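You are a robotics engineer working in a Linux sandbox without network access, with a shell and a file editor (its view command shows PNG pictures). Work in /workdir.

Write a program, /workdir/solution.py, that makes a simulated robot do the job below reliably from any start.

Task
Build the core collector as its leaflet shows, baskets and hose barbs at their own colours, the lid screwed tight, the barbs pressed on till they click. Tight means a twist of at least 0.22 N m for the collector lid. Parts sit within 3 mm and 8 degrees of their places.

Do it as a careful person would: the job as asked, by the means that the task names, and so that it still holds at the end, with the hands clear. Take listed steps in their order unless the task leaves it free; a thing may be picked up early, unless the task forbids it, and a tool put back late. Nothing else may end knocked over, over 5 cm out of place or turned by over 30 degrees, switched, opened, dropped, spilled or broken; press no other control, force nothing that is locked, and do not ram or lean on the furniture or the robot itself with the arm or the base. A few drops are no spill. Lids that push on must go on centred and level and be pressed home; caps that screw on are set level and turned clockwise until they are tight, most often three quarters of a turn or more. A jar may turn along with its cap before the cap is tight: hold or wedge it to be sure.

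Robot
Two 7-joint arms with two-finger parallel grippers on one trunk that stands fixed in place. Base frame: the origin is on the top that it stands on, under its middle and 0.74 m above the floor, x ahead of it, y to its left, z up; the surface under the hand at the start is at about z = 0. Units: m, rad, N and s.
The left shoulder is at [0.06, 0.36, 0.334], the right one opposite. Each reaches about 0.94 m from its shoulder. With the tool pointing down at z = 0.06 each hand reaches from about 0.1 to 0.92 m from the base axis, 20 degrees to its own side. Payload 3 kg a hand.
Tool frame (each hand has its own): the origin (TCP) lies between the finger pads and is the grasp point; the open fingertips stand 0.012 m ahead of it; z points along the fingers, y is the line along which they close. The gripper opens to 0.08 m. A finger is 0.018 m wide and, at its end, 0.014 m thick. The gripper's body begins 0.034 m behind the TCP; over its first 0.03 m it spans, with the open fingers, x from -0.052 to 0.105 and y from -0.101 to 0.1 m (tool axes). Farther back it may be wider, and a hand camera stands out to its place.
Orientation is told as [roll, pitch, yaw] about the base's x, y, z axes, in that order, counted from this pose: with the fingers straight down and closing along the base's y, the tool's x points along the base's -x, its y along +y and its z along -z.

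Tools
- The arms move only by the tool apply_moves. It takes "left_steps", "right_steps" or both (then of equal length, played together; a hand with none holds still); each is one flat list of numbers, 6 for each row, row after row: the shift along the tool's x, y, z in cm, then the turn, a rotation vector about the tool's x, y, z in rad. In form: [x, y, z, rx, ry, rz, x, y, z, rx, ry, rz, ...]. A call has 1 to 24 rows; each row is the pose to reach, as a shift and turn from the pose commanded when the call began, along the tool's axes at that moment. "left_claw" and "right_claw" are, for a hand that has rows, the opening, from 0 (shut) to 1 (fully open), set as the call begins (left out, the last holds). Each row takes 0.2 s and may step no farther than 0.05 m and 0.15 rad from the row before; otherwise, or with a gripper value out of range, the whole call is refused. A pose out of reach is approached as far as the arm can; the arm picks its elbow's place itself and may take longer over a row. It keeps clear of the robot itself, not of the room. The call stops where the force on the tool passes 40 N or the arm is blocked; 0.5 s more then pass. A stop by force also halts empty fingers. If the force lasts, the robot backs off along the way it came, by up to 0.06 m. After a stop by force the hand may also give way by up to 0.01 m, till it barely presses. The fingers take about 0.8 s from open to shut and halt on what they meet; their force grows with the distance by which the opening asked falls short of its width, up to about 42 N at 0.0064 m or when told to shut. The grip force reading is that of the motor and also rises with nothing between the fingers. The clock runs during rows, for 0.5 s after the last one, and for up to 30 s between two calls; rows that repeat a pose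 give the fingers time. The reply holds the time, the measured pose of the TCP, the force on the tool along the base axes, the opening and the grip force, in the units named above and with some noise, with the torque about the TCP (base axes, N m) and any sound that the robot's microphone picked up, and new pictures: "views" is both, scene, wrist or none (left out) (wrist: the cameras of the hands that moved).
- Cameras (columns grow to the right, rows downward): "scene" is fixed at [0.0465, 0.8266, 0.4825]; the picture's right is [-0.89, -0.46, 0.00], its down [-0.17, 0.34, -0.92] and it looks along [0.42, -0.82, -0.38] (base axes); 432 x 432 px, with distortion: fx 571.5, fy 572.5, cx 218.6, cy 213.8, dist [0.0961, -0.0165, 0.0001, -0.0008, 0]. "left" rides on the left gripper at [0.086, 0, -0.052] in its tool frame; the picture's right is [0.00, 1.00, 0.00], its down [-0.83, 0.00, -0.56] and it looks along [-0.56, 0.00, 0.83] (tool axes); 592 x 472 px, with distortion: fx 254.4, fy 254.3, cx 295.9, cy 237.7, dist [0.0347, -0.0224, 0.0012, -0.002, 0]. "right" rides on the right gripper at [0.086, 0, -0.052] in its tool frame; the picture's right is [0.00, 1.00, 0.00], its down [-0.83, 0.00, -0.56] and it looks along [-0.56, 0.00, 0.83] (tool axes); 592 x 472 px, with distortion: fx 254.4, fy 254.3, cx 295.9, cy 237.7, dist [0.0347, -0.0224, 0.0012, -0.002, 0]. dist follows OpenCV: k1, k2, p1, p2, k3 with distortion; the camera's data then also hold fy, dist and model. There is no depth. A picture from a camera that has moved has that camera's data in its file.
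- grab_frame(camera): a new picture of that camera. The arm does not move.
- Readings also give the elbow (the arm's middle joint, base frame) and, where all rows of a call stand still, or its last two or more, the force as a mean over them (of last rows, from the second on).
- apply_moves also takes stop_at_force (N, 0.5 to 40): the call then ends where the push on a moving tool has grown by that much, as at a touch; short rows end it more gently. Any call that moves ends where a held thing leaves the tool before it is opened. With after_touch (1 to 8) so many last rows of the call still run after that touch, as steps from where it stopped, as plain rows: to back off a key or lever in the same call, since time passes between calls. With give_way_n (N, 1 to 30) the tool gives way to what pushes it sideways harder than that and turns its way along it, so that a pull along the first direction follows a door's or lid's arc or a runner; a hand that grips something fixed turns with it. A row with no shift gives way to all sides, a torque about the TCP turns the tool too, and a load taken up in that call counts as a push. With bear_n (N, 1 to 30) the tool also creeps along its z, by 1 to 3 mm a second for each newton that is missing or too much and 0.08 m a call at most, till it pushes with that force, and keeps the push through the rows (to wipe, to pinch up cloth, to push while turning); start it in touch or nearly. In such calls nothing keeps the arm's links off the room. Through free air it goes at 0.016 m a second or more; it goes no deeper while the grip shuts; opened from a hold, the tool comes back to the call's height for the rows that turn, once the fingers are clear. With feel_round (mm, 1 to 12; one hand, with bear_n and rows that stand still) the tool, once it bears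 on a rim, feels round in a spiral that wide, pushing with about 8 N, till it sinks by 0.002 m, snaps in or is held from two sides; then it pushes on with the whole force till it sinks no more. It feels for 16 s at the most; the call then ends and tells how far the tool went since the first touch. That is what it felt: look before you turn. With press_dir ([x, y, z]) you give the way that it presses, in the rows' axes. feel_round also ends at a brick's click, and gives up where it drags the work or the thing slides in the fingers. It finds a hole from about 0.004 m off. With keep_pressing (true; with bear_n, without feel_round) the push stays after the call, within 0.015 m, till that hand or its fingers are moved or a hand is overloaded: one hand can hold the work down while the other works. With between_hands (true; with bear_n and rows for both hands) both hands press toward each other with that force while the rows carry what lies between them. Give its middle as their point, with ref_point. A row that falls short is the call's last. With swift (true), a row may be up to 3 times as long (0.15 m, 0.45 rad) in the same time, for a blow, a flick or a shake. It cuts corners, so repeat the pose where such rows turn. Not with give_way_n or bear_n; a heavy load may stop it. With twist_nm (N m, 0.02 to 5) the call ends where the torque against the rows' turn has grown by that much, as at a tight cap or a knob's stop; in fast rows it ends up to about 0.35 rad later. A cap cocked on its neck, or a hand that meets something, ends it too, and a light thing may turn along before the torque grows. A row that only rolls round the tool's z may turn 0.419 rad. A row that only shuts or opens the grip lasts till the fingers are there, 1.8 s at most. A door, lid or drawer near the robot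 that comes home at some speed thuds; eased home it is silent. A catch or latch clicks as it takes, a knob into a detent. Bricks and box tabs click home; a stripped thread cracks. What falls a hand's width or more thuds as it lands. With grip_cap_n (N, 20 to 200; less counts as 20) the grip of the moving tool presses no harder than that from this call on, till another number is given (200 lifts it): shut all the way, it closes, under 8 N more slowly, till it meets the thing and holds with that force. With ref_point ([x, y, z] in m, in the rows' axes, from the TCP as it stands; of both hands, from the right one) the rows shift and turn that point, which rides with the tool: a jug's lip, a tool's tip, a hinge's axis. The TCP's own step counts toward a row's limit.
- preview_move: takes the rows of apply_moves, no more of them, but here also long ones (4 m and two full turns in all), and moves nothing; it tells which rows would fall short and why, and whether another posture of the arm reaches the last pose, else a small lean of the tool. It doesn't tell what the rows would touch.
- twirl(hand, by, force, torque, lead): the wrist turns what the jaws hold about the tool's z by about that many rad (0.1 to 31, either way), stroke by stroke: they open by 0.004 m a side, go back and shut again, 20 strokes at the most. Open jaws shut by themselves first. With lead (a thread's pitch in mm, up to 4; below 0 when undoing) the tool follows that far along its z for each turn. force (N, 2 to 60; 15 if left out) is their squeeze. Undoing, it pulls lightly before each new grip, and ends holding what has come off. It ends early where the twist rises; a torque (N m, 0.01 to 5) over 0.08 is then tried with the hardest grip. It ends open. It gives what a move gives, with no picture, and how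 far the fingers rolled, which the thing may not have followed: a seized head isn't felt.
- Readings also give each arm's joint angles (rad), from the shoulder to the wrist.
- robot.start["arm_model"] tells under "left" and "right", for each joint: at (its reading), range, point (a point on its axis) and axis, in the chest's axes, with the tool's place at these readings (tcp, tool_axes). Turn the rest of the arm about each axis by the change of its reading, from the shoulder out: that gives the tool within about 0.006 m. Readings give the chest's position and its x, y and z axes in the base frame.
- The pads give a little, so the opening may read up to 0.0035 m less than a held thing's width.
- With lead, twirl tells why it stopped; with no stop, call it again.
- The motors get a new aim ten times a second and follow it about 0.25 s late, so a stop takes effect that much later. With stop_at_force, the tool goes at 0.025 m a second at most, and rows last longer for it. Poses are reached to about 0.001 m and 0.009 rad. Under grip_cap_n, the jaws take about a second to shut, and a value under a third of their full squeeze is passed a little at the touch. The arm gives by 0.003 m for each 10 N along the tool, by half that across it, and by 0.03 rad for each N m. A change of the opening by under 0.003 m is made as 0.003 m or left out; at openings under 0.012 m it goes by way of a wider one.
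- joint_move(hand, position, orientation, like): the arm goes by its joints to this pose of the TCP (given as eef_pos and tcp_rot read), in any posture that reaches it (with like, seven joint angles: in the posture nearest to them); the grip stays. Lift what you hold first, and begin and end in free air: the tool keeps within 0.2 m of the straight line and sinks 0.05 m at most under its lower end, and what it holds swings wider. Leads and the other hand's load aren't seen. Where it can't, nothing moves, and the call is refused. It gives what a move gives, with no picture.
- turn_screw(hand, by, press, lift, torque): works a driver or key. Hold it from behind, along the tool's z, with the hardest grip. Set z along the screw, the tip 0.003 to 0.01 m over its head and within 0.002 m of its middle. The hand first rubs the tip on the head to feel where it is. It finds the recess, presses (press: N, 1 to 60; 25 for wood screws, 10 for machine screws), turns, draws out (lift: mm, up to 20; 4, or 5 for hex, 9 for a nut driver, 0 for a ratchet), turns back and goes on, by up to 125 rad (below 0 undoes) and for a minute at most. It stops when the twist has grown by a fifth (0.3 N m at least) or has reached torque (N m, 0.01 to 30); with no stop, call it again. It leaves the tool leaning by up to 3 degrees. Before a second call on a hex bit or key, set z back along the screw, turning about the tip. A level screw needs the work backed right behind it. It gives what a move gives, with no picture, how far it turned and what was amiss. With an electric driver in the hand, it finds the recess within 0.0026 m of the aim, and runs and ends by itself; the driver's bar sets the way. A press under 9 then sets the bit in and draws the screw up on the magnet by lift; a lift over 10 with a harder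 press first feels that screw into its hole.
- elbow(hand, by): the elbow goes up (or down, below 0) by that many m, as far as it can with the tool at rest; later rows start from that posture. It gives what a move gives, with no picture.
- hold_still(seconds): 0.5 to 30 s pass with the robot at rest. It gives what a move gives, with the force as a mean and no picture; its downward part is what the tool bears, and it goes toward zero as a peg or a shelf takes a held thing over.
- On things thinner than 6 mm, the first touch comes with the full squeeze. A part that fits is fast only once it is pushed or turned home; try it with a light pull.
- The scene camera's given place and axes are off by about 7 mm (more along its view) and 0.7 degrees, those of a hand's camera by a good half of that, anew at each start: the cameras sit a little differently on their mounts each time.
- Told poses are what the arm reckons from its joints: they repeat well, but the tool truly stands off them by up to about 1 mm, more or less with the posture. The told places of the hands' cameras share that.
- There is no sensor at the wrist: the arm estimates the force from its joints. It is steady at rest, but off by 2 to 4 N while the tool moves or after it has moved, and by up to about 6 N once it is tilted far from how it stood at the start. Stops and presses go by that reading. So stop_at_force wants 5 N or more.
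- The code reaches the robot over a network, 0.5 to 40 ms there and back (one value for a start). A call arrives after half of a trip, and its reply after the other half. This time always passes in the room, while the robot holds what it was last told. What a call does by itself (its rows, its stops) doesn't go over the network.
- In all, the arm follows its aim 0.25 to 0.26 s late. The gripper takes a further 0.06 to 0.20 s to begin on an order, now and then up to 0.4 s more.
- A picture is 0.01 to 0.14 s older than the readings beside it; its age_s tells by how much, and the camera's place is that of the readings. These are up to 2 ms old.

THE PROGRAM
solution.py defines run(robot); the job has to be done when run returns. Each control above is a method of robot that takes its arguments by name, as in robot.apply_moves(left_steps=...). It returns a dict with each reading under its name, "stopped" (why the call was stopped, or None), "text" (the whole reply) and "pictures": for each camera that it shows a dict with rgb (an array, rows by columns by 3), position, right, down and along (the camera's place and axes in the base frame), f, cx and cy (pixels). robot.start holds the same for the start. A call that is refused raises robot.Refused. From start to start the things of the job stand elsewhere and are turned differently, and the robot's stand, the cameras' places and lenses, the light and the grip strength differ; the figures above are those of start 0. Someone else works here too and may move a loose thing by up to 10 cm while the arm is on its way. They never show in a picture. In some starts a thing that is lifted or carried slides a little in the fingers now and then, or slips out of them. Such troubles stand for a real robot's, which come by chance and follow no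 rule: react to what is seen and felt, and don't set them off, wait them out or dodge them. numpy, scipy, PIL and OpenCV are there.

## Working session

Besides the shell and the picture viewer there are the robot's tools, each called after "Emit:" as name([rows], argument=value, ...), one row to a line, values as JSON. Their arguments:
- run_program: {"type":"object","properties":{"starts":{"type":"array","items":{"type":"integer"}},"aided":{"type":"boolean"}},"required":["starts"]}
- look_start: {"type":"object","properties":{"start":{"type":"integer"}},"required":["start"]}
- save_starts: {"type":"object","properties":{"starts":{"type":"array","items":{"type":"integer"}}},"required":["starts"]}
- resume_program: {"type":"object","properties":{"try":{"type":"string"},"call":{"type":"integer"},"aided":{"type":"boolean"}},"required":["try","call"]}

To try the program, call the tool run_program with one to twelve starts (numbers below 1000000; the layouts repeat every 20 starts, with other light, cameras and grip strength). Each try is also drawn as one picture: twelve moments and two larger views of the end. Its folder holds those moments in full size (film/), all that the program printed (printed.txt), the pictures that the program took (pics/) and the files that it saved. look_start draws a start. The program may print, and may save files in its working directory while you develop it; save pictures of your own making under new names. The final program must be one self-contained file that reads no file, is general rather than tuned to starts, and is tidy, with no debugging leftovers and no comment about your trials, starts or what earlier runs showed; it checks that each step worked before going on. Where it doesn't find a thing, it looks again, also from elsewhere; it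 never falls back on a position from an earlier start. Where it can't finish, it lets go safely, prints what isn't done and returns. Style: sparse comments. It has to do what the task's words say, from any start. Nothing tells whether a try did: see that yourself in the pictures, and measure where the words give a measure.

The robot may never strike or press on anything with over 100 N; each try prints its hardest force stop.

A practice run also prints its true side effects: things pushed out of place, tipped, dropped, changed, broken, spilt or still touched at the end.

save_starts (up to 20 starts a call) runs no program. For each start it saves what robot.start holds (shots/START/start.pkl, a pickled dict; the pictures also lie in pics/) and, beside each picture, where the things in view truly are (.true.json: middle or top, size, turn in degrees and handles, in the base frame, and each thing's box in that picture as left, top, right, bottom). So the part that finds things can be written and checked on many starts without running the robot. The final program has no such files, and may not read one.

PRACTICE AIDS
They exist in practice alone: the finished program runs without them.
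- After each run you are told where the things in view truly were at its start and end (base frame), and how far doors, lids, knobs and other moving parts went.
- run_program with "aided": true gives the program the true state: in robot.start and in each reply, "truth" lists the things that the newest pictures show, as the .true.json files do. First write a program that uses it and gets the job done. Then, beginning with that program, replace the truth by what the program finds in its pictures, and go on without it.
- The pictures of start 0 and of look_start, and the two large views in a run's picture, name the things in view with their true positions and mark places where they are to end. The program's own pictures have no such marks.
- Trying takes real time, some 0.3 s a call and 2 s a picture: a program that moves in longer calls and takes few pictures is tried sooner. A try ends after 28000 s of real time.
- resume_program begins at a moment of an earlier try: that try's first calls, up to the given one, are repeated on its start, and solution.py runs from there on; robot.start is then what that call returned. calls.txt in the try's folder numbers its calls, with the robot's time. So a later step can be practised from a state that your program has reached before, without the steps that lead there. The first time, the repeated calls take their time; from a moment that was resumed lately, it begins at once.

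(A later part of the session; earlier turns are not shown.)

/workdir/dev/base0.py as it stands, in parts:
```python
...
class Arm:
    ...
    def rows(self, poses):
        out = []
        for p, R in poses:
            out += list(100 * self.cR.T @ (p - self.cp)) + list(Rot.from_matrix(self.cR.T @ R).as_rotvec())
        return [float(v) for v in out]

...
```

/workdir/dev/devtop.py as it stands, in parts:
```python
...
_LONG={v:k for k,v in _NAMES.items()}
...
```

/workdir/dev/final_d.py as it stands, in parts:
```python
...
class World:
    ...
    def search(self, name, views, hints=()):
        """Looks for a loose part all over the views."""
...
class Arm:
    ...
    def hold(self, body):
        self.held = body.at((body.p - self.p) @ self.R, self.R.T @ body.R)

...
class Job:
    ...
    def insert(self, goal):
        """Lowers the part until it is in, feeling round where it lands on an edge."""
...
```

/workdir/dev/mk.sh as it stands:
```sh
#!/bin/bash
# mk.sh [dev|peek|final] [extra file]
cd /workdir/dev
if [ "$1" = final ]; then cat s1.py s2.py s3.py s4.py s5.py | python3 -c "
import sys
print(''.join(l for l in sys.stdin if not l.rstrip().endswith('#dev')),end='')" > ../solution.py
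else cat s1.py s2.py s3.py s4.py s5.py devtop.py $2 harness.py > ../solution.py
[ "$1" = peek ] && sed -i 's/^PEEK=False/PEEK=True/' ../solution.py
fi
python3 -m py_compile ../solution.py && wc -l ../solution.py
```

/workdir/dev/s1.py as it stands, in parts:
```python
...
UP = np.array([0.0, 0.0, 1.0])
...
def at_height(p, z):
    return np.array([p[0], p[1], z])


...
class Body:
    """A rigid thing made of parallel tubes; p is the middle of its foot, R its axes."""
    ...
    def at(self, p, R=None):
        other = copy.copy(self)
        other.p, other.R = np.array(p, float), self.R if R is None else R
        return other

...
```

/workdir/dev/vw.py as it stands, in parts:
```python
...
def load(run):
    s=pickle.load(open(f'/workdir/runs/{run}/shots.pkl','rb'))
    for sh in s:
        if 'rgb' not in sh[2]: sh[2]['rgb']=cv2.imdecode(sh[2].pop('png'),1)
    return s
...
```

```bash
cd /workdir/dev; cat devtop.py harness.py; cat s5.py
```

```text
_NAMES={'collector cup':'cup','sieve disc':'sieve','basket carousel':'carousel','seal ring':'ring','collector lid':'lid','vacuum hose barb':'blue barb','probe hose barb':'green barb',**{c+' core basket':c+' basket' for c in HOLES}}
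_LONG={v:k for k,v in _NAMES.items()}
def _show(x):
    if isinstance(x, Body):
        s=f"{x.name}({x.p[0]*1e3:.1f},{x.p[1]*1e3:.1f},{x.p[2]*1e3:.1f} t{math.degrees(x.tilt):.0f}"
        if x.kind in KEYED: s+=f" y{math.degrees(math.atan2(x.R[1,0],x.R[0,0])):.0f}"
        t=TAP.T.get(_LONG[x.name])
        if t:
            h={'sieve':.022,'basket':.046,'lid':.054,'barb':.033}.get(x.kind,x.height)
            e=(x.p+x.R[:,2]*h/2-t['centre'])*1e3
            s+=f" |e {e[0]:.1f},{e[1]:.1f},{e[2]:.1f} T{t['tilt']}"+(f" Y{(t['yaw']+270)%360-180:.0f}" if x.kind in KEYED+('cup',) else '')
        return s+")"
    if isinstance(x, np.ndarray): return "["+",".join(f"{v:.1f}" for v in x.ravel())+"]"
    if isinstance(x, list): return "["+",".join(str(v) for v in x)+"]"
    return str(round(x,3)) if isinstance(x,float) else str(x)
def note(*a): TAP.note(*[_show(x) for x in a])
def tag(t): TAP.tag=t
PEEK=False
def peek(arm,*names):
    if PEEK and TAP.T:
        TAP.tag='peek'; arm.robot.grab_frame(camera=arm.side)
        if arm.held: note("peek",arm.carried())
        for n in names: t=TAP.T[_LONG[n]]; note("true",n,t['centre'],t['yaw'],t['tilt'])


import pickle as _pickle, time as _time, traceback as _tb
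class _Tap:
    def __init__(s, robot):
        s._r = robot; s.start = robot.start; s.Refused = robot.Refused
        s.shots = []; s.last = robot.start; s.tag = ""; s.n = 0; s.lines = []
        s.T = {t["name"]: t for t in robot.start.get("truth", [])}
    def note(s, *a):
        s.lines.append("   # " + " ".join(str(x) for x in a))
    def __getattr__(s, name):
        f = getattr(s._r, name)
        def call(*a, **k):
            s.n += 1
            brief = {x: (round(v, 4) if isinstance(v, float) else v) for x, v in k.items() if not x.endswith("_steps")}
            try:
                r = f(*a, **k)
            except Exception as e:
                s.lines.append(f"{s.n} {name} {brief} RAISED {e}")
                raise
            s.T.update({t["name"]: t for t in r.get("truth") or []})
            if "left_eef_pos" in r:
                s.last = r
                for side in ("left", "right"):
                    if side + "_steps" in k or k.get("hand") == side:
                        rows = len(k.get(side + "_steps", [])) // 6
                        s.lines.append(f"{s.n} t{r['t']:.1f} {name} {side} rows{rows} {brief} p{r[side+'_eef_pos']} r{r[side+'_tcp_rot']} F{r[side+'_ft_force']} M{r[side+'_moment']} w{r[side+'_width']} g{r[side+'_grasp_force']} q{[round(x,1) for x in r[side+'_joint angles']]}")
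                txt = [l for l in r["text"].split("\n") if l and not l.startswith(("left_", "right_", "t:", "chest"))]
                if txt and txt != ["Done."]: s.lines.append("      > " + " | ".join(txt)[:700])
            for cam, pic in (r.get("pictures") or {}).items():
                s.lines.append(f"{s.n} picture {len(s.shots)} {cam} {s.tag}")
                s.shots.append((s.tag, cam, pic, {x: v for x, v in s.last.items() if x not in ("pictures", "truth")}, dict(s.T)))
            return r
        return call
_inner = run
def run(robot):
    tap = _Tap(robot)
    global TAP
    TAP = tap
    try:
        _inner(tap)
    except Exception:
        tap.lines.append(_tb.format_exc()); print(_tb.format_exc()[-600:])
    finally:
        open("log.txt", "w").write("\n".join(tap.lines) + "\n")
        for sh in tap.shots:
            sh[2]["png"] = cv2.imencode(".png", sh[2]["rgb"])[1]
        _pickle.dump([(a, b, {k: v for k, v in c.items() if k != "rgb"}, d, e) for a, b, c, d, e in tap.shots], open("shots.pkl", "wb"))


STATIONS = ((0.40, 0.20, 0.0), (0.36, 0.34, 0.4), (0.42, 0.18, -0.8))
# Shifts to try where a part does not go in at once, and turns to find the flat of the pin for the carousel.
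SHIFTS = [(np.zeros(3), 0.0)] + [(r * heading(a + k * math.pi / 6), 0.0)
                                 for k, r in enumerate((0.0012, 0.0022)) for a in angles(6)]
TWISTS = [(np.zeros(3), side * twist) for twist in np.arange(0.1, math.pi, 0.1) for side in (1, -1)]
SLIDES = (0.0, 0.003, 0.006, 0.009)


class Job:
    def __init__(self, robot):
        self.arms = [Arm(robot, side) for side in ("left", "right")]
        self.arm = self.arms[1]
        self.world = World()
        self.planner = Planner(self.world, self.arms)
        self.hints, self.last_grasp, self.lodged = [], None, False

    def use(self, arm):
        for other in self.arms:
            if other is not arm or arm.twisted:
                other.park()
        arm.unpark()
        self.arm = arm

    def overview(self, x, y, yaw):
        middle = self.world.ground.middle[1] / 2 if self.world.ground else 0.0
        for arm in self.arms:
            arm.rise(0.2, 0.035)
        for arm in sorted(self.arms, key=lambda a: a.sign * a.p[1]):
            arm.unpark()
            arm.move([x, middle + arm.sign * y, 0.31], tool_axes(arm.sign * yaw, 0.36), step=0.045)
        return [arm.look() for arm in self.arms]

    def calibrate(self, arm):
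        """Finds how the camera sits on the hand, from four views of the empty cup."""
        cup, views = self.world["cup"], []
        self.use(arm)
        for swing, past, z, pitch in [(0.0, 0.0, 0.15, 0.5)] + [(a, 0.02, 0.14, 0.0) for a in (-1.2, 0.3, 1.8)]:
            yaw = arm.bearing(cup.p) - arm.sign * swing
            arm.move(at_height(cup.p + past * heading(yaw), z), tool_axes(yaw, pitch))
            views.append(arm.look())
        best = Fit(cup, 0.0, 0.0)
        for shift in sorted(itertools.product((0, -0.007, 0.007), repeat=3), key=np.linalg.norm):
            for view in views:
                view.seat(np.r_[shift, 0, 0, 0])
            found = best
            for _ in range(2):
                found = fit(found.body, views, (0.006, 0.006, 0, 0, 0, 0), reaches=(14, 10, 7, 5, 3, 2, 2),
                            mount_spread=(0.005,) * 3 + (0.008,) * 3)
            note("calib", arm.side, found.body, views[0].mount * 1e3, found.support)  #dev
            if found.support > best.support:
                best, mount = found, views[0].mount
            if best.support > 0.96:
                break
        if best.support < 0.85:
            raise Trouble("the views of the cup do not agree")
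        arm.mount, self.world.bodies["cup"] = mount, best.body

    def prepare(self, station):
        views = self.overview(*station)
        for arm, view in zip(self.arms, views):
            arm.gain = white_balance(view)
            view.balance(arm.gain)
        self.world.find_cup(views)
        for arm, view in zip(self.arms, views):
            self.calibrate(arm)
            view.seat(arm.mount)
        for name in SEARCH_ORDER:
            if name in (SEARCH_ORDER[0], SEARCH_ORDER[4]):
                self.world.ground = Ground(views, self.world.bodies.values())
            self.world.search(name, views)

    def survey(self, wanted):
        """Looks the whole place over again, from further stations while the wanted part is missing."""
        world = self.world
        loose = [name for name in SEARCH_ORDER if name not in world.built]
        before = {name: world.bodies.pop(name) for name in loose if name in world.bodies}
        for station in STATIONS:
            views = self.overview(*station)
            anchored = world.follow("lid" if "lid" in world.built else "cup", views)
            for name, body in before.items():
                if name not in world.bodies and name != wanted:
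                    world.confirm(body, views)
            for name in loose:
                if name not in world.bodies:
                    world.search(name, views, [b for b in [*before.values(), *self.hints] if b.name == name])
            if anchored and wanted in world.bodies:
                return

    def travel(self, p, R, opening=None):
        """Goes up, over everything and down to the pose."""
        arm = self.arm
        hand = hand_points(round(opening or arm.width, 3))
        if arm.held:
            hand = np.vstack([hand, arm.held.world(arm.held.skin())])
        name = arm.held.name if arm.held else None
        near = apart(arm.p, p) < 0.03 and np.linalg.norm(turn_of(arm.R.T @ R)) < 0.3
        via = p if near else arm.outside(p)
        if not near:
            arm.rise(0.13)
            # A leaning hand that swings round may meet an arm's base; then it turns with the fingers down.
            if any(arm.posture(*pose)[1] == math.inf for pose in arm.path(at_height(via, 0.15), R, 0.03, 0.3)[:-1]):
                note("detour")  #dev
                arm.rise(0.2)
                arm.move(arm.p, tool_axes(arm.yaw_at(arm.p, arm.R)))
                arm.move(at_height(via, 0.2), tool_axes(arm.yaw_at(p, R)))
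        for z in np.arange(max(p[2], 0.13), 0.26, 0.02):
            way = arm.path(at_height(via, z), R, 0.03, 0.3)
            if all(self.planner.room(at_height(q, z) + hand @ S.T, name) > 0.015 for q, S in way[:-1]):
                break
        if not near:
            arm.rise(z)
            arm.move(at_height(via, z), R, opening=opening)
        if near or apart(via, p) > 0.003:
            arm.move(at_height(p, max(p[2], arm.p[2])), R, step=0.02, opening=opening)
        if arm.p[2] > p[2] + 0.003:
            arm.move(p, R, step=0.02)

    def approach(self, name, grasps, goals, may_clear=True):
        """Hovers over the part until a close look bears out the plan."""
        world = self.world
        for _ in range(4):
            body = world[name]
            plan = self.planner.plan(body, grasps(body), goals(body))
            if not plan.goal:
                if not may_clear:
                    raise Trouble(f"there is no room to grasp the {name}")
                blocker = self.planner.blocker(body, grasps(body), goals(body))
                self.set_down(self.take(blocker.name, top_grasps, self.planner.resting_goals, False).goal)
                continue
            note("plan", body, plan.arm.side, round(plan.cost, 1), plan.grasp.p * 1e3, plan.grasp.opening, "goal", plan.goal.p * 1e3)  #dev
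            self.use(plan.arm)
            self.last_grasp, p = (plan.arm, body.R @ plan.grasp.R), body.world(plan.grasp.p)
            tops = [b.world(b.skin())[:, 2].max() for b in world.bodies.values() if apart(b.p, p) < b.radius + 0.05]
            hover, views = at_height(p, max(p[2] + 0.04, max(tops) + 0.03, 0.085)), []
            tag("near " + name)  #dev
            self.travel(hover + 0.065 * UP, body.R @ plan.grasp.R, plan.grasp.opening)
            views.append(self.arm.look())
            self.arm.move(hover, body.R @ plan.grasp.R, step=0.02)
            views.append(self.arm.look())
            if not (world.confirm(body, views[1:]) and world.confirm(body, views) or world.search(name, views[1:])):
                raise Trouble("it is not where it was")
            seen = world[name]
            if apart(seen.middle, body.middle) < 0.006 and np.linalg.norm(turn_of(seen.R @ body.R.T)) < 0.2:
                return plan
        raise Trouble("it is seen somewhere else each time")

    def reach_down(self, body, grasp):
        arm, p, R = self.arm, body.world(grasp.p), body.R @ grasp.R
        arm.move(at_height(p, arm.p[2]), R)
        if arm.sink(p + 0.01 * UP, R, step=0.004, force=8) > 0.004 or arm.sink(p, R, step=0.002) > 0.003:
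            raise Trouble("something is in the fingers' way")

    def close_on(self, body, grasp):
        """Gives the body as the closing fingers have centred it."""
        arm = self.arm
        self.reach_down(body, grasp)
        arm.grip(0.0)
        if abs(arm.width - KINDS[body.kind].width - grasp.extra) > 0.0035:
            raise Trouble("the fingers did not close on it")
        return body.at(body.p + (arm.p - body.world(grasp.p)) @ arm.R[:, 1] * arm.R[:, 1])

    def take(self, name, grasps, goals, may_clear=True):
        plan = self.approach(name, grasps, goals, may_clear)
        arm, body = self.arm, self.close_on(self.world[name], plan.grasp)
        p = arm.p
        arm.hold(body)
        self.hints = [self.world.bodies.pop(name)]
        if not arm.attempt(p + 0.03 * UP, step=0.005, stop_at_force=12):
            arm.move(p, step=0.003)
            self.let_go()
            self.lodged = True
            raise Trouble("it is held fast")
        return plan

    def check_hold(self, view):
        """Finds how far the part has slid down in the fingers, or its whole pose where its markings tell that."""
        arm, body = self.arm, self.arm.carried()
        marked, others = body.kind in ("carousel", "ring"), self.world.others(body.name)
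        fits = [fit(body.at(body.p - slid * UP), [view], (0.001, 0.0005, 0.001, 0.015, 0.02, 0.03 * marked),
                    others, arm.R, arm.p, (6, 4, 3, 2, 2)) for slid in ((0.0,) if marked else SLIDES)]
        if marked:
            fits.append(fit(body, [view], (0.002, 0.0005, 0.008, 0.02, 0.06, 0.1),
                            others, arm.R, arm.p, (24, 16, 10, 6, 4, 2, 2)))
        found = max(fits, key=lambda f: f.support + 0.05 * (f is fits[0]))
        note("hold", body, "fit", found.body, [round(f.support, 2) for f in fits], (found.body.p - body.p) @ arm.R * 1e3)  #dev
        if found.support < 0.35:
            raise Trouble("it does not lie in the fingers as it should")
        if marked:
            arm.hold(found.body)
        elif abs(found.body.p[2] - body.p[2]) > 0.0015:
            arm.hold(body.at(at_height(body.p, found.body.p[2])))

    def let_go(self):
        arm, body = self.arm, self.arm.carried()
        arm.held, self.hints = None, [body]
        self.world.bodies[body.name] = body
        arm.grip(KINDS[body.kind].release + max(0.0, arm.width - KINDS[body.kind].width))
        arm.move(arm.p + 0.025 * UP, step=0.006)

    def set_down(self, goal):
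        arm = self.arm
        p, R = arm.pose_for(goal)
        self.travel(p + 0.04 * UP, R)
        arm.sink(p + 0.008 * UP, R, step=0.004, force=8)
        arm.sink(p - 0.0005 * UP, R, step=0.001, force=6)
        self.let_go()
        self.world.bodies[goal.name] = self.world.at_rest(self.world[goal.name])

    def tell_ends(self, name):
        """Looks at one end of a lying basket, to learn which is its pierced top."""
        grasp = self.approach(name, lambda body: [g for g in side_grasps(body) if abs(g.R[2, 2]) < 0.3],
                              lambda body: [(body, 0.0)]).grasp
        body = self.world[name]
        self.arm.sink(body.world(grasp.p) + 0.015 * UP, step=0.004, force=8)
        tag("end " + name)  #dev
        view = self.arm.look()
        if not self.world.confirm(body, [view]):
            raise Trouble("it is not where it was")
        body = self.world[name]
        if pierced(view, body) != (body.local(view.p)[2] > 0):
            self.world.bodies[name] = body.at(body.world(body.height * UP), lying(body.pointing + math.pi))

    def stand_up(self, name):
        world, planner, basket = self.world, self.planner, name.endswith("basket")
        if basket:
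            self.tell_ends(name)
        if planner.plan(world[name], steep_grasps(world[name]), planner.standing_goals(world[name])).cost > 4:
            self.set_down(self.take(name, top_grasps, planner.lying_goals).goal)
        self.set_down(self.take(name, steep_grasps, planner.standing_goals).goal)
        if basket:
            tag("stood " + name)  #dev
            views = self.two_looks(at_height(world[name].p, 0.095))
            if not world.confirm(world[name], views):
                raise Trouble("it did not stay standing")
            if not any(pierced(view, world[name]) for view in views):
                self.set_down(self.take(name, top_grasps, lambda body: planner.resting_goals(body, 0.7)).goal)
                raise Trouble("it stood on its top")

    def line_up(self, plan):
        """Looks at the collector and at the part in hand; gives the goal as it then stands."""
        arm, world, goal = self.arm, self.world, plan.goal
        anchor = {"basket": "carousel", "barb": "lid"}.get(goal.kind, "cup")
        entry = KINDS[goal.kind].entry
        hover = max(entry, 0.066) + 0.02
        for _ in range(3):
            seat = world.seat(goal.name)
            p, R = arm.pose_for(goal.at(at_height(goal.p, hover)))
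            tag("off " + goal.name)  #dev
            for higher in (0.0, 0.06):
                self.travel(p + higher * UP - 0.045 * goal.wide * unit(at_height(R[:, 0], 0.0)), R)
                views = [arm.look()]
                self.check_hold(views[0])
                if world.follow(anchor, views):
                    break
            else:
                raise Trouble(f"the {anchor} is not where it was")
            if apart(world.seat(goal.name).p, seat.p) < 0.006:
                break
            goal = self.planner.best_goal(arm, plan.grasp, self.planner.seats(goal), arm.yaw_at(arm.p, arm.R)).goal
            if not goal:
                raise Trouble("its place can't be reached with this grasp")
        goal = goal.at(at_height(world.seat(goal.name).p, goal.p[2]))
        arm.move(*arm.pose_for(goal.at(at_height(goal.p, hover))), step=0.015)
        arm.sink(*arm.pose_for(goal.at(at_height(goal.p, entry + 0.01))), step=0.004, force=8)
        tag("over " + goal.name)  #dev
        views.append(arm.look())
        self.check_hold(views[1])
        if not goal.wide:
            world.follow(anchor, views)
        return goal.at(at_height(world.seat(goal.name).p, goal.p[2]))

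    def insert(self, goal):
        """Lowers the part until it is in, feeling round where it lands on an edge."""
        arm, entry = self.arm, KINDS[goal.kind].entry
        home = {"ring": 0.06, "lid": 0.0535, "barb": 0.089}.get(goal.kind, goal.p[2] + 0.003)
        depth = goal.p[2] - (0.007 if goal.kind == "ring" else 0.001)
        for shift, twist in SHIFTS + TWISTS * (goal.kind == "carousel"):
            aim = goal.at(goal.p + shift, spin(twist) @ goal.R)
            if twist and arm.posture(*arm.pose_for(aim))[1] == math.inf:
                continue
            for gap in (0.006, 0.004, 0.002):
                arm.attempt(*arm.pose_for(aim.at(at_height(aim.p, entry + gap))), step=0.002, stop_at_force=8)
            note("entry", arm.carried(), "aim", aim.p * 1e3); peek(arm)  #dev
            arm.sink(*arm.pose_for(aim.at(at_height(aim.p, depth))),
                     step=0.0006 if goal.kind == "ring" else 0.0015, force=12 if goal.kind == "barb" else 7)
            entry = arm.carried().p[2]
            note("sunk", arm.carried(), arm.force); peek(arm)  #dev
            if entry < home:
                if goal.kind == "carousel":
                    self.world.flat = twist + KEY_PLAY * np.sign(twist)
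                return
            arm.move(arm.p + 0.005 * UP, step=0.002)
        raise Trouble("it does not go in")

    def centre_carousel(self):
        """Draws the carousel to the middle of its play on the pin, by the basket that is still held in its hole."""
        arm, basket = self.arm, self.arm.carried()
        spot = self.world["carousel"].p + spin(self.world.flat) @ hole_at(basket.colour)
        note("centre", (spot - basket.p)[:2] * 1e3)  #dev
        if apart(spot, basket.p) > 0.001:
            lift = max(0.0, KINDS["basket"].seat + 0.001 - basket.p[2])
            arm.attempt(arm.p + at_height(spot - basket.p, lift), step=0.001, stop_at_force=8)

    def stroke(self, yaw, angle, slow):
        """Takes the lid's knob at this yaw and turns it clockwise; gives whether it went freely, and how far."""
        arm, lid = self.arm, self.world["lid"]
        p = at_height(arm.p, lid.p[2] + KNOB_HOLD)
        arm.grip(KINDS["lid"].release)
        for _ in range(2):
            arm.move(p, tool_axes(yaw), swing=0.25)
        arm.grip(0.0, grip_cap_n=FIRM_GRIP if slow else LIGHT_GRIP)
        if abs(arm.width - KINDS["lid"].width) > 0.0035:
            raise Trouble("the fingers did not close on the knob")
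        free = arm.attempt(arm.p - LID_LEAD * angle * UP, spin(-angle) @ arm.R,
                           swing=0.03 if slow else 0.13, twist_nm=LID_TWIST)
        angle = yaw - arm.yaw_at(arm.p, arm.R)
        self.world.bodies["lid"] = lid.at(at_height(lid.p, max(lid.p[2] - LID_LEAD * angle, LID_TIGHT)),
                                          spin(-angle) @ righted(lid.R))
        return free, angle

    def screw(self, due):
        """Turns the lid briskly by the angle that is due, then slowly on until it has twice stopped the wrist.

        A stop before that angle is believed only when it has come four times. The last strokes are short, as the
        cup may turn along.
        """
        arm, turned, stops, brisk = self.arm, 0.0, 0, due
        low = arm.easy_yaw(arm.p) - 1.6
        while stops < (2 if turned >= due else 4):
            if turned > LID_TURN + 4:
                raise Trouble("the lid does not get tight")
            yaw, slow = arm.yaw_at(arm.p, arm.R), turned > brisk - 0.1
            if yaw < low + 0.8:
                yaw += FACET * math.floor((low + 3.3 - yaw) / FACET)
            left = (self.world["lid"].p[2] - LID_TIGHT) / LID_LEAD
            angle = np.clip(left + 0.1, 0.2, 0.7) if slow else min(yaw - low, brisk - turned)
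            free, angle = self.stroke(yaw, angle, slow)
            turned += angle
            stops = 0 if free or not slow else 1 if angle > 0.2 else stops + 1
            if free or angle < 0.2:
                brisk = due if free else 0.0
            note("stroke", round(math.degrees(turned)), free, stops, arm.force, arm.width); peek(arm, "lid", "cup")  #dev
        arm.grip(KINDS["lid"].release, grip_cap_n=200)
        arm.move(arm.p + 0.035 * UP, step=0.006)

    def tighten(self):
        """Takes hold of the lid where it sits and turns it as far as it goes."""
        world, lid = self.world, self.world["lid"]
        plan = self.planner.plan(lid, top_grasps(lid), [(lid.at(lid.p, spin(-0.3) @ lid.R), 0.0)])
        if not plan.goal:
            raise Trouble("there is no room to grasp the lid")
        self.use(plan.arm)
        self.travel(lid.world(plan.grasp.p) + 0.045 * UP, lid.R @ plan.grasp.R, plan.grasp.opening)
        tag("near lid")  #dev
        if not world.follow("lid", [self.arm.look()]) or np.trace(world["lid"].R.T @ lid.R) < 2.9:
            raise Trouble("the lid is not where it was")
        self.reach_down(world["lid"], plan.grasp)
        self.screw(0.0)

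    def press(self, name):
        """Pushes on the barb's tip with the shut fingers, a little harder each time, until it clicks."""
        arm, barb = self.arm, self.world.seat(name)
        p = barb.world(barb.height * UP) - FINGERTIP * arm.R[:, 2]
        self.travel(p + 0.012 * UP, arm.R)
        arm.grip(0.0)
        arm.sink(p - 0.002 * UP, step=0.001, force=6)
        note("touch", (arm.p - p) * 1e3, arm.force)  #dev
        for _ in range(14):
            if arm.clicked or arm.force[2] > 31 or arm.p[2] < p[2] - 0.004:
                break
            arm.attempt(arm.p - 0.001 * UP)
            note("pressed", (arm.p - p) * 1e3, arm.force, arm.clicked)  #dev
        arm.move(arm.p + 0.025 * UP, step=0.004)
        arm.grip(KINDS["barb"].take[0])

    def two_looks(self, p):
        """Close views of a spot from two sides."""
        arm, views = self.arm, []
        yaw = arm.yaw_at(p, arm.R)
        for yaw in (yaw, yaw + math.copysign(1.2, arm.easy_yaw(p) - yaw)):
            spots = [(at_height(p + past * heading(yaw), p[2]), tool_axes(yaw, pitch))
                     for past, pitch in ((0.0, 0.0), (0.0, -0.2), (0.02, 0.0), (0.0, 0.2), (-0.03, 0.2))]
            self.travel(*min(spots, key=lambda spot: max(1.0, arm.posture(*spot)[1])))
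            views.append(arm.look())
        return views

    def inspect(self, name):
        """Checks that the part sits where it belongs, and that the baskets beside it still do."""
        world = self.world
        tag("done " + name)  #dev
        views = self.two_looks(at_height(world.seat(name).p, max(0.125, world[name].p[2] + world[name].height + 0.03)))
        world.follow({"basket": "carousel", "barb": "lid"}.get(world[name].kind, "cup"), views)
        for other in [built for built in world.built if world[built].kind == world[name].kind == "basket"]:
            if world.sits(other, views) is False:
                world.built.remove(other)
        if not world.sits(name, views):
            raise Trouble("it does not sit right")
        world.built.append(name)

    def finish(self, name):
        if name.endswith("barb") and not self.arm.clicked:
            self.press(name)
            if not self.arm.clicked:
                raise Trouble("it does not click")
        self.inspect(name)

    def install(self, name):
        if self.world[name].fallen:
            self.stand_up(name)
        goal = self.line_up(self.take(name, top_grasps, self.planner.seats))
        self.arm.clicked, self.lodged = False, True
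        if goal.kind == "lid":
            self.arm.grip(0.0, grip_cap_n=LIGHT_GRIP)
        self.insert(goal)
        if goal.kind == "basket":
            self.centre_carousel()
        if goal.kind == "lid":
            lid, self.arm.held = self.arm.carried(), None
            self.world.bodies["lid"] = lid.at(at_height(lid.p, goal.p[2]))
            self.screw(LID_TURN - 0.4)
        else:
            self.let_go()
        self.finish(name)

    def free_hands(self):
        """Puts down what is held and brings the hand up."""
        arm = self.arm
        with contextlib.suppress(Trouble):
            if arm.held:
                self.lodged = False
                arm.rise(0.14, 0.006)
                body, held = arm.carried(), arm.held
                grasp = Grasp(-held.p @ held.R, held.R.T, arm.width, extra=arm.width - KINDS[held.kind].width)
                plan = self.planner.best_goal(arm, grasp, self.planner.resting_goals(body), arm.yaw_at(arm.p, arm.R))
                self.set_down(plan.goal or self.hints[0])
        with contextlib.suppress(Trouble):
            if arm.held:
                arm.sink(at_height(arm.p, FINGERTIP), step=0.003)
        arm.held = None
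        with contextlib.suppress(Trouble):
            arm.grip(min(0.08, arm.width + 0.006), grip_cap_n=200)
            arm.rise(0.15, 0.008)

    def insist(self, label, step, tries):
        self.planner.failed = []
        for count in range(tries):
            self.last_grasp = None
            try:
                return step(count)
            except Trouble as trouble:
                print(f"{label}: {trouble}.")
                note("TROUBLE", label, trouble)  #dev
                self.planner.failed += [self.last_grasp] if self.last_grasp else []
                self.free_hands()
        raise Trouble(f"{label} failed {tries} times")

    def missing(self):
        return [name for name in STEPS if name not in self.world.built]

    def step(self, name, count):
        """A part that got into the collector before the trouble is first tried as it is."""
        lodged, self.lodged = self.lodged and count, False
        if lodged:
            self.world.bodies.setdefault(name, self.world.seat(name))
            if name == "lid":
                self.tighten()
            return self.finish(name)
        if count or name not in self.world.bodies:
            self.survey(name)
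        self.install(name)

    def build(self):
        self.insist("first look", lambda count: self.prepare(STATIONS[count % len(STATIONS)]), 4)
        for _ in range(2 * len(STEPS)):
            for name in self.missing()[:1]:
                self.insist(name, functools.partial(self.step, name), 6)
        if self.missing():
            raise Trouble("parts keep coming out of place")
        self.insist("last check of the lid", lambda count: self.tighten(), 2)


def run(robot):
    job = Job(robot)
    try:
        job.build()
        print("The collector is built.")
    except Exception as trouble:
        print(f"Stopped: {trouble}. Not done: {', '.join(job.missing()) or 'last check of the lid'}.")
        if not isinstance(trouble, Trouble): raise  #dev
    job.free_hands()
    with contextlib.suppress(Trouble):
        job.arm.rise(0.25)
```

```bash
cd /workdir/dev; ls -t *.py | head -8; cat t50.py; echo ------; cat x10.py; echo -----; sed -n 1,140p s1.py
```

```text
final_d.py
x10.py
s1.py
s5.py
x9.py
lidlog.py
x7.py
sh.py
from off import *
run='044_start21167'
ids=[f.split('/')[-1][:3] for f in sorted(glob.glob(f'/workdir/runs/{run}/pics/*_left.png'))]
mount,best=calibrate(Body('cup',(0.22,0,BOARD_TOP)),[V(run,i) for i in ids[2:6]])
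print(sb(best.body),best.support)
for group,b in ((('348','352'),Body('ring',(0.22,0,0.038))),(('473','475'),Body('lid',(0.22,0.002,0.046)))):
    f=fit(b,[V(run,i,mount,width=0.044) for i in group],(0.005,0.005,0,0,0,0.05*(b.kind=='lid')),reaches=WIDE_REACH)
    print(group,sb(f.body),round(f.support,2))
------

def loosen(robot):
    job = JOB
    arm = min(job.arms, key=lambda a: a.p[2] + apart(a.p, [0.27, 0.0]))
    def T(n): return robot.T[_LONG[n]]
    robot.grab_frame(camera=arm.side)
    c = np.array(T('lid')['centre']); ly = math.radians(T('lid')['yaw'] + 90)
    yaw = min((ly + FACET * k for k in (1.5, 2.5, -1.5, -2.5, 5.5, 6.5, -5.5, -6.5)), key=lambda y: abs(y - arm.yaw_at(arm.p, arm.R)))
    arm.move(at_height(c, 0.16), tool_axes(yaw), opening=0.046)
    arm.sink(c + 0.0235 * UP, tool_axes(yaw), step=0.004); arm.move(c + 0.0235 * UP, tool_axes(yaw))
    def sweep(label, a, n):
        out = []
        for i in range(n):
            r = robot.apply_moves(**{arm.side + '_steps': [0, 0, 0, 0, 0, a] * 3}); arm.read(r)
            s = f"{r[arm.side + '_moment'][2]:+.2f}"
            if i % 4 == 3:
                robot.grab_frame(camera=arm.side)
                s += f"(w{math.degrees(r[arm.side + '_tcp_rot'][2]):.1f} L{T('lid')['yaw']:.0f} C{T('cup')['yaw']:.0f})"
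            out.append(s)
        print(label, " ".join(out))
    sweep("open cw", 0.01, 4); sweep("open ccw", -0.01, 4)
    arm.grip(0.0, grip_cap_n=30); print(arm.side, arm.width, arm.force)
    sweep("shut ccw", -0.008, 28)
    arm.grip(0.044, grip_cap_n=200); arm.move(arm.p + 0.04 * UP)

def run(robot):
    global JOB
    job = JOB = Job(robot); arm = job.arm = min(job.arms, key=lambda a: a.p[2])
    job.world.bodies['lid'] = Body('lid', at_height(arm.p, 0.051), spin(math.pi))
    job.screw(LID_TURN - 0.4)
    robot.grab_frame(camera=arm.side); T = robot.T
    print('lid', T['collector lid']['centre'], T['collector lid']['yaw'], 'cup', T['collector cup']['centre'], T['collector cup']['yaw'])
    print([l.split('stroke ')[1].split(' 0.03')[0] for l in robot.lines if '# stroke' in l])
    loosen(robot)
-----
"""Builds the core collector: sieve, carousel, six baskets, seal ring, lid and two hose barbs."""
import contextlib
import copy
import functools
import itertools
import math
from collections import namedtuple

import cv2
import numpy as np
from scipy.ndimage import map_coordinates
from scipy.spatial.transform import Rotation

UP = np.array([0.0, 0.0, 1.0])
LEVEL = np.eye(3)
DOWNWARD = np.diag([-1.0, 1.0, -1.0])
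CAMERA_AT = np.array([0.086, 0.0, -0.052])
CAMERA_AXES = np.array([[0.0, -0.8269, -0.5624], [1.0, 0.0, 0.0], [0.0, -0.5624, 0.8269]])
HAND_ENDS = np.array([[0.0, 0.1, -0.06], [0.0, -0.1, -0.06], [0.107, 0.0, -0.05]])
FINGERTIP = 0.012
BOARD_TOP = 0.008
RACK_TOP = 0.017
BOARD_SIZE = np.array([0.34, 0.58])
BOARD_RGB = np.array([88.0, 100.0, 103.0])

# Middle hue, half width (degrees) and least saturation.
HUES = {"red": (0, 16, 0.35), "orange": (25, 10, 0.42), "yellow": (49, 12, 0.40),
        "green": (141, 24, 0.33), "blue": (218, 14, 0.40), "purple": (262, 24, 0.23)}
# Carousel holes in the leaflet's order, in degrees from the flat of its hub.
HOLES = {"yellow": 30, "orange": -30, "red": -90, "purple": -150, "blue": 150, "green": 90}
HOLE_CIRCLE = 0.036
PORTS = {"green": 0.046, "blue": -0.046}
STEPS = ["sieve", "carousel"] + [f"{c} basket" for c in HOLES] + ["ring", "lid"] + [f"{c} barb" for c in PORTS]
SEARCH_ORDER = ["carousel", "sieve", "lid", "ring"] + [name for name in STEPS if " " in name]
DECKS = ("cup", "sieve", "carousel", "lid")
KEYED = ("carousel", "lid")
FOUND = 0.5
BLEED = 0.4  # pixels by which a colour may seem to spread past its edge
WIDE_REACH = (14, 9, 6, 4, 2, 2)

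# Heights of a part's foot where it is home and where it first meets the collector; how far over its foot it is
# gripped; its width in the grip; the openings to take it and to let it go.
Kind = namedtuple("Kind", "seat entry hold width take release")
KINDS = {"sieve": Kind(0.020, 0.068, 0.0195, 0.0215, (0.040,), 0.032),
         "carousel": Kind(0.042, 0.068, 0.0205, 0.0215, (0.040,), 0.032),
         "basket": Kind(0.024, 0.047, 0.0450, 0.0165, (0.030, 0.023), 0.0215),
         "ring": Kind(0.038, 0.054, 0.0160, 0.0044, (0.020,), 0.012),
         "lid": Kind(0.051, 0.054, 0.0505, 0.0318, (0.048,), 0.044),
         "barb": Kind(0.082, 0.092, 0.0170, 0.0165, (0.030, 0.023), 0.026)}
PITCHES = {kind: (0.0,) if kind == "lid" else (0.0, -0.17, 0.17, -0.34, 0.34, -0.45, 0.55) for kind in KINDS}
STEEP = math.radians(52)
LID_TURN = math.radians(546)
LID_TIGHT = 0.046
LID_TWIST = 0.3
LID_LEAD = (KINDS["lid"].seat - LID_TIGHT) / LID_TURN
FACET = math.tau / 8
KNOB_HOLD = 0.052  # a lower grip would let the fingertips drag the lid back between strokes
LIGHT_GRIP, FIRM_GRIP = 20, 26  # a harder grip on a lid that sits on its thread makes the arm shudder
KEY_PLAY = 0.15  # from where the carousel just drops over the flat of the pin to the middle of its play


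class Trouble(Exception):
    """A step went wrong in a way that a fresh look may put right."""


def turn(v):
    return cv2.Rodrigues(np.asarray(v, float))[0]


def turn_of(R):
    return Rotation.from_matrix(R).as_rotvec()


def spin(angle):
    return turn([0.0, 0.0, angle])


def unit(v):
    v = np.asarray(v, float)
    return v / np.maximum(np.linalg.norm(v, axis=-1, keepdims=True), 1e-12)


def wrap(angle):
    return (angle + math.pi) % math.tau - math.pi


def heading(angle):
    return np.stack([np.cos(angle), np.sin(angle), np.zeros_like(angle, float)], -1)


def at_height(p, z):
    return np.array([p[0], p[1], z])


def apart(a, b):
    return math.hypot(a[0] - b[0], a[1] - b[1])


def angles(count):
    return np.arange(count) * math.tau / count


def tool_axes(yaw, pitch=0.0):
    """Fingers down at pitch 0; a positive pitch lifts the camera."""
    return spin(yaw) @ turn([0.0, pitch, 0.0]) @ DOWNWARD


def lying(yaw, tilt=math.pi / 2):
    return spin(yaw) @ turn([0.0, tilt, 0.0])


def righted(R):
    """The upright pose nearest to R."""
    axis = np.cross(R[:, 2], UP)
    return turn(unit(axis) * math.atan2(np.linalg.norm(axis), R[2, 2])) @ R


# A tube along the part's z. Its edges to look for: "side" outline, "bore" inner rim, "hollow" clear opening.
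Tube = namedtuple("Tube", "radius foot top bore at colour edges", defaults=(0.0, (0.0, 0.0), "grey", ()))


def hole_at(colour):
    return HOLE_CIRCLE * heading(math.radians(HOLES[colour]))


def shape_of(kind, colour):
    if kind == "cup":
        return [Tube(0.068, 0.0, 0.010), Tube(0.066, 0.0256, 0.0296, 0.054, colour="white", edges=("side",)),
                Tube(0.058, 0.010, 0.0456, 0.054, edges=("side", "bore")), Tube(0.005, 0.010, 0.060)]
    if kind == "socket":
        return [Tube(0.012, BOARD_TOP, RACK_TOP)]
    if kind == "sieve":
        return [Tube(0.0523, 0.002, 0.0035, edges=("side",)), Tube(0.011, 0.0, 0.0215, 0.0064, edges=("bore",))]
    if kind == "carousel":
        return [Tube(0.0525, 0.0, 0.0045), Tube(0.011, 0.0045, 0.023)] + [
            Tube(0.0134, 0.0045, 0.0048, 0.0097, hole_at(c)[:2], c, ("side",)) for c in HOLES]
    if kind == "basket":
        return [Tube(0.0084, 0.001, 0.0455, colour=colour, edges=("side",))]
    if kind == "ring":
        return [Tube(0.0654, 0.0005, 0.008, 0.0589, colour="red", edges=("side", "hollow"))]
```

```bash
cd /workdir/runs/065_start48160; ls pics | tail -60 | head -60; ls film; sed -n 395,432p calls.txt
```

```text
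369_right.json
369_right.png
418_right.json
418_right.png
420_right.json
420_right.png
423_right.json
423_right.png
425_right.json
425_right.png
442_right.json
442_right.png
444_right.json
444_right.png
464_left.json
464_left.png
466_left.json
466_left.png
477_left.json
477_left.png
480_left.json
480_left.png
565_left.json
565_left.png
566_right.json
566_right.png
576_left.json
576_left.png
578_left.json
578_left.png
589_left.json
589_left.png
593_left.json
593_left.png
615_left.json
615_left.png
617_left.json
617_left.png
620_left.json
620_left.png
622_left.json
622_left.png
642_right.json
642_right.png
644_right.json
644_right.png
665_left.json
665_left.png
667_left.json
667_left.png
676_left.json
676_left.png
679_left.json
679_left.png
701_left.json
701_left.png
703_left.json
703_left.png
705_left.json
705_left.png
00_0s.png
01_38s.png
02_78s.png
03_114s.png
04_160s.png
05_223s.png
06_347s.png
07_485s.png
08_635s.png
09_745s.png
10_870s.png
11_975s.png
395 584.5 s apply_moves
396 585.8 s apply_moves
397 586.5 s apply_moves
398 587.5 s apply_moves
399 590.5 s apply_moves
400 592.2 s apply_moves
401 593.6 s apply_moves
402 595.3 s apply_moves
403 596.6 s apply_moves
404 601.9 s apply_moves
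405 602.6 s apply_moves
406 603.9 s apply_moves
407 606.0 s apply_moves
408 608.3 s apply_moves
409 609.4 s apply_moves
410 610.9 s apply_moves
411 613.4 s apply_moves
412 618.7 s apply_moves
413 620.6 s apply_moves
414 623.3 s apply_moves
415 627.6 s apply_moves
416 629.0 s apply_moves
417 630.4 s apply_moves
418 631.0 s apply_moves
419 632.0 s apply_moves
420 635.1 s apply_moves
421 636.6 s apply_moves
422 637.9 s apply_moves
423 639.6 s apply_moves
424 640.9 s apply_moves
425 641.9 s apply_moves
426 644.1 s apply_moves
427 645.0 s apply_moves
428 645.7 s apply_moves
429 646.5 s apply_moves
430 647.6 s apply_moves
431 648.4 s apply_moves
432 649.6 s apply_moves
```

```bash
cd /workdir/dev; sed -n 140,221p s1.py; cat > x11.py <<'EOF'

def run(robot):
    job = Job(robot); arm = job.arm = job.arms[0]
    robot.grab_frame(camera='left')
    T = robot.T
    for n in ('lid', 'cup', 'green barb'):
        t = T.get(_LONG[n]); print(n, t and (t['centre'], t['yaw'], t['tilt']))
    print(arm.p, arm.R.round(3).tolist(), arm.width, arm.force, robot.start['left_joint angles'])
    body = Body('green barb', arm.p - 0.017 * UP)
    arm.hold(body)
    goal = body.at(at_height(body.p, 0.082))
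    try:
        job.insert(goal)
        print('in')
    except Trouble as e:
        print(e)
    for l in robot.lines:
        if 'apply_moves' in l:
            import re
            m = re.search(r"^(\d+) t(\S+) .*rows(\d+) (\{.*?\}) p(\[.*?\]) r(\[.*?\]) F(\[.*?\])", l)
            if m and int(m[1]) < 26: print(m[1], m[3], m[4].replace("'stop_at_force'", 's'), m[5], m[6], m[7])
        elif '>' in l[:8] and 'over' in l or '# sunk' in l or '# peek' in l: print(l[:170])
EOF
./mk.sh peek x11.py
```

```text
        return [Tube(0.0654, 0.0005, 0.008, 0.0589, colour="red", edges=("side", "hollow"))]
    if kind == "lid":
        return ([Tube(0.0645, 0.0, 0.0346, colour="clear"),
                 Tube(0.0165, 0.0346, 0.0535, colour="white", edges=("side",))]
                + [Tube(0.0113, 0.0346, 0.035, 0.0, (0.0, y), c, ("side",)) for c, y in PORTS.items()]
                + [Tube(0.004, 0.035, 0.046, 0.0, (0.0, y)) for y in PORTS.values()])
    return [Tube(radius, foot, top, colour=colour, edges=("side",))
            for radius, foot, top in ((0.0086, 0.0005, 0.017), (0.0044, 0.017, 0.0293), (0.0034, 0.0293, 0.033))]


class Body:
    """A rigid thing made of parallel tubes; p is the middle of its foot, R its axes."""

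    def __init__(self, name, p=(0.0, 0.0, 0.0), R=LEVEL):
        self.name = name
        self.colour, self.kind = name.split()[0], name.split()[-1]
        self.p, self.R = np.array(p, float), np.array(R, float)
        self.tubes = shape_of(self.kind, self.colour)
        self.height = max(t.top for t in self.tubes)
        self.radius = self.tubes[0].radius
        self.wide = self.radius > 0.03

    def at(self, p, R=None):
        other = copy.copy(self)
        other.p, other.R = np.array(p, float), self.R if R is None else R
        return other

    def world(self, points):
        return self.p + np.asarray(points) @ self.R.T

    def local(self, points):
        return (points - self.p) @ self.R

    @property
    def middle(self):
        return self.p + self.R[:, 2] * self.height / 2

    @property
    def tilt(self):
        return math.acos(np.clip(self.R[2, 2], -1, 1))

    @property
    def fallen(self):
        return self.tilt > 0.8

    @property
    def pointing(self):
        return math.atan2(self.R[1, 2], self.R[0, 2])

    def distance(self, points):
        q, nearest = self.local(points), np.inf
        for t in self.tubes:
            rho = np.hypot(q[..., 0] - t.at[0], q[..., 1] - t.at[1])
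            across = np.maximum(rho - t.radius, t.bore - rho) if t.bore else rho - t.radius
            along = np.maximum(t.foot - q[..., 2], q[..., 2] - t.top)
            gap = np.hypot(np.maximum(across, 0), np.maximum(along, 0)) + np.minimum(np.maximum(across, along), 0)
            nearest = np.minimum(nearest, gap)
        return nearest

    def crossing(self, tube, eye, points, grow):
        """Where the rays from eye first meet the tube, as a share of the way to each point."""
        o = self.local(eye) - [tube.at[0], tube.at[1], 0.0]
        d = (points - eye) @ self.R + 1e-12
        a, b = d[:, 0] ** 2 + d[:, 1] ** 2, d[:, :2] @ o[:2]

        def chord(radius):
            square = b * b - a * (o[0] ** 2 + o[1] ** 2 - radius ** 2)
            half = np.sqrt(np.maximum(square, 0))
            return (-b - half) / a, (-b + half) / a

        ends = (np.array([[tube.foot - grow], [tube.top + grow]]) - o[2]) / d[:, 2]
        enter, leave = chord(tube.radius + grow)
        enter, leave = np.maximum(enter, ends.min(0)), np.minimum(leave, ends.max(0))
        if tube.bore:
            begin, end = chord(tube.bore - grow)
            enter = np.where((begin < enter) & (enter < end), end, enter)
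        return np.where((enter < leave) & (enter > 0), enter, np.inf)

    def skin(self):
        rings = [np.r_[t.at, z] + t.radius * heading(angles(8 + int(t.radius / 0.003)))
                 for t in self.tubes for z in np.linspace(t.foot, t.top, 2 + int((t.top - t.foot) / 0.015))]
        return np.vstack(rings)
1654 ../solution.py
```

Emit:
resume_program(try="065_start48160", call=431, aided=true)

```text
start 48160: the program ran to its end; ended at 655 s after 8 calls; force stops 0; side effects: core probe is still touched; picture: runs/066_start48160/film.png
truly, at the start (base frame, m): sieve disc middle [0.255, 0.175, 0.019], turned 149.0 degrees; basket carousel middle [0.42, 0.304, 0.018], turned -71.0 degrees; red core basket middle [0.39, -0.02, 0.031], turned -90.0 degrees; orange core basket middle [0.43, 0.125, 0.031], turned -114.0 degrees; yellow core basket middle [0.347, -0.115, 0.031], turned -74.0 degrees; green core basket middle [0.39, 0.06, 0.031], turned -90.0 degrees; blue core basket middle [0.39, -0.06, 0.031], turned -90.0 degrees; purple core basket middle [0.39, 0.02, 0.031], turned -90.0 degrees; seal ring middle [0.265, -0.205, 0.012], turned -90.0 degrees; collector lid middle [0.434, -0.242, 0.035], turned -94.0 degrees; vacuum hose barb middle [0.455, 0.057, 0.017], turned 159.0 degrees; probe hose barb middle [0.466, -0.05, 0.017], turned -19.0 degrees; yellow sorting bin middle [0.6, 0.395, 0.028], turned -90.0 degrees; core collector leaflet middle [0.62, 0.0, 0.133], turned -90.0 degrees; grey sorting bin middle [0.6, -0.395, 0.028], turned -90.0 degrees; blue sorting bin middle [0.6, 0.55, 0.028], turned -90.0 degrees
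truly, at the end (base frame, m): basket carousel middle [0.27, 0.0, 0.054], turned -91.0 degrees; red core basket middle [0.27, -0.036, 0.047], turned -90.0 degrees; orange core basket middle [0.301, -0.018, 0.047], turned -115.0 degrees; yellow core basket middle [0.302, 0.018, 0.047], turned -73.0 degrees; green core basket middle [0.27, 0.036, 0.047], turned -90.0 degrees; blue core basket middle [0.239, 0.019, 0.047], turned -90.0 degrees; purple core basket middle [0.239, -0.017, 0.047], turned -135.0 degrees; seal ring middle [0.27, -0.001, 0.042], turned -91.0 degrees; collector lid middle [0.27, 0.0, 0.073], turned -90.0 degrees; vacuum hose barb middle [0.454, 0.055, 0.016], turned -113.0 degrees; probe hose barb middle [0.27, 0.046, 0.1], turned -29.0 degrees; collector cup middle [0.27, 0.0, 0.038], turned -90.0 degrees; core collector board middle [0.345, 0.0, 0.009], turned -90.0 degrees; core collector leaflet middle [0.62, 0.0, 0.133], turned -90.0 degrees; teal sorting bin middle [0.6, -0.55, 0.028], turned -90.0 degrees
lid ([0.27, 0.0, 0.073], -90.0, 0)
cup ([0.27, 0.0, 0.038], -90.0, 0)
green barb ([0.269, 0.046, 0.119], -29.0, 0)
[0.2693 0.0451 0.1193] [[-0.002, 1.0, 0.002], [1.0, 0.002, 0.005], [0.005, 0.002, -1.0]] 0.0158 [ 0.5 -0.8 -0.6] [-0.295, -0.12, 1.347, 2.787, 0.297, 0.401, -0.792]
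in
2 3 {s: 8} [0.2694, 0.0451, 0.1147] [0.002, 0.005, -1.571] [-1.3, 0.0, -0.5]
3 1 {s: 8} [0.2694, 0.0451, 0.1132] [0.002, 0.005, -1.569] [-1.4, -0.1, 0.1]
4 2 {s: 8} [0.2693, 0.0451, 0.1113] [0.002, 0.005, -1.571] [0.0, -1.1, 0.0]
   # peek green barb(269.3,45.1,94.3 t0 |e 0.3,-0.9,-0.2 T0)
6 9 {s: 12} [0.2692, 0.0455, 0.1] [0.002, 0.005, -1.569] [0.2, -0.4, 1.9]
7 2 {s: 12} [0.2699, 0.0446, 0.0999] [0.002, 0.005, -1.569] [-0.5, 0.8, 4.4]
   # sunk green barb(269.9,44.6,82.9 t0 |e -0.1,-1.4,-0.6 T0) [-0.5,0.8,4.4]
   # peek green barb(269.9,44.6,82.9 t0 |e -0.1,-1.4,-0.6 T0)
```

```bash
cd /workdir/runs/065_start48160; for i in 464 466 477 480 565; do echo $i; python3 -c "
import json;d=json.load(open('pics/${i}_left.json'));print({k:v for k,v in d.items() if k not in ('dist','f','fy','cx','cy','model')})"; done; ls pics/*.png | wc -l; head -5 calls.txt; ls pics | head -12
```

```text
464
{'position': [0.3567, -0.1104, 0.2003], 'right': [1.0, 0.0005, 0.0017], 'down': [-0.0005, -0.8298, 0.5581], 'along': [0.0016, -0.5581, -0.8298], 'age_s': 0.034}
466
{'position': [0.3568, -0.1101, 0.1368], 'right': [1.0, 0.0008, 0.0019], 'down': [-0.0005, -0.8298, 0.5579], 'along': [0.002, -0.5579, -0.8298], 'age_s': 0.047}
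477
{'position': [0.2699, 0.1326, 0.1808], 'right': [1.0, 0.0011, 0.0012], 'down': [0.0003, -0.8306, 0.5568], 'along': [0.0017, -0.5568, -0.8306], 'age_s': 0.019}
480
{'position': [0.2688, 0.1323, 0.1711], 'right': [1.0, 0.0012, 0.0015], 'down': [0.0002, -0.8308, 0.5565], 'along': [0.0019, -0.5565, -0.8308], 'age_s': 0.04}
565
{'position': [0.3368, 0.2013, 0.3893], 'right': [0.0025, 1.0, 0.0008], 'down': [0.9725, -0.0027, 0.2329], 'along': [0.2329, 0.0002, -0.9725], 'age_s': 0.043}
100
1 1.5 s apply_moves
2 3.0 s apply_moves
3 3.7 s apply_moves
4 4.5 s apply_moves
5 6.6 s apply_moves
000_left.json
000_left.png
000_right.json
000_right.png
000_scene.json
000_scene.png
003_left.json
003_left.png
004_right.json
004_right.png
010_left.json
010_left.png
```

```bash
cd /workdir/dev; cat > x12.py <<'EOF'

def run(robot):
    s = robot.start
    print(s['text'][:900])
    robot.grab_frame(camera='left')
    for n in ('lid', 'cup', 'green barb'):
        t = robot.T.get(_LONG[n]); print(n, t and (t['centre'], t['yaw'], t['tilt']))
EOF
./mk.sh peek x12.py
```

```text
1639 ../solution.py
```

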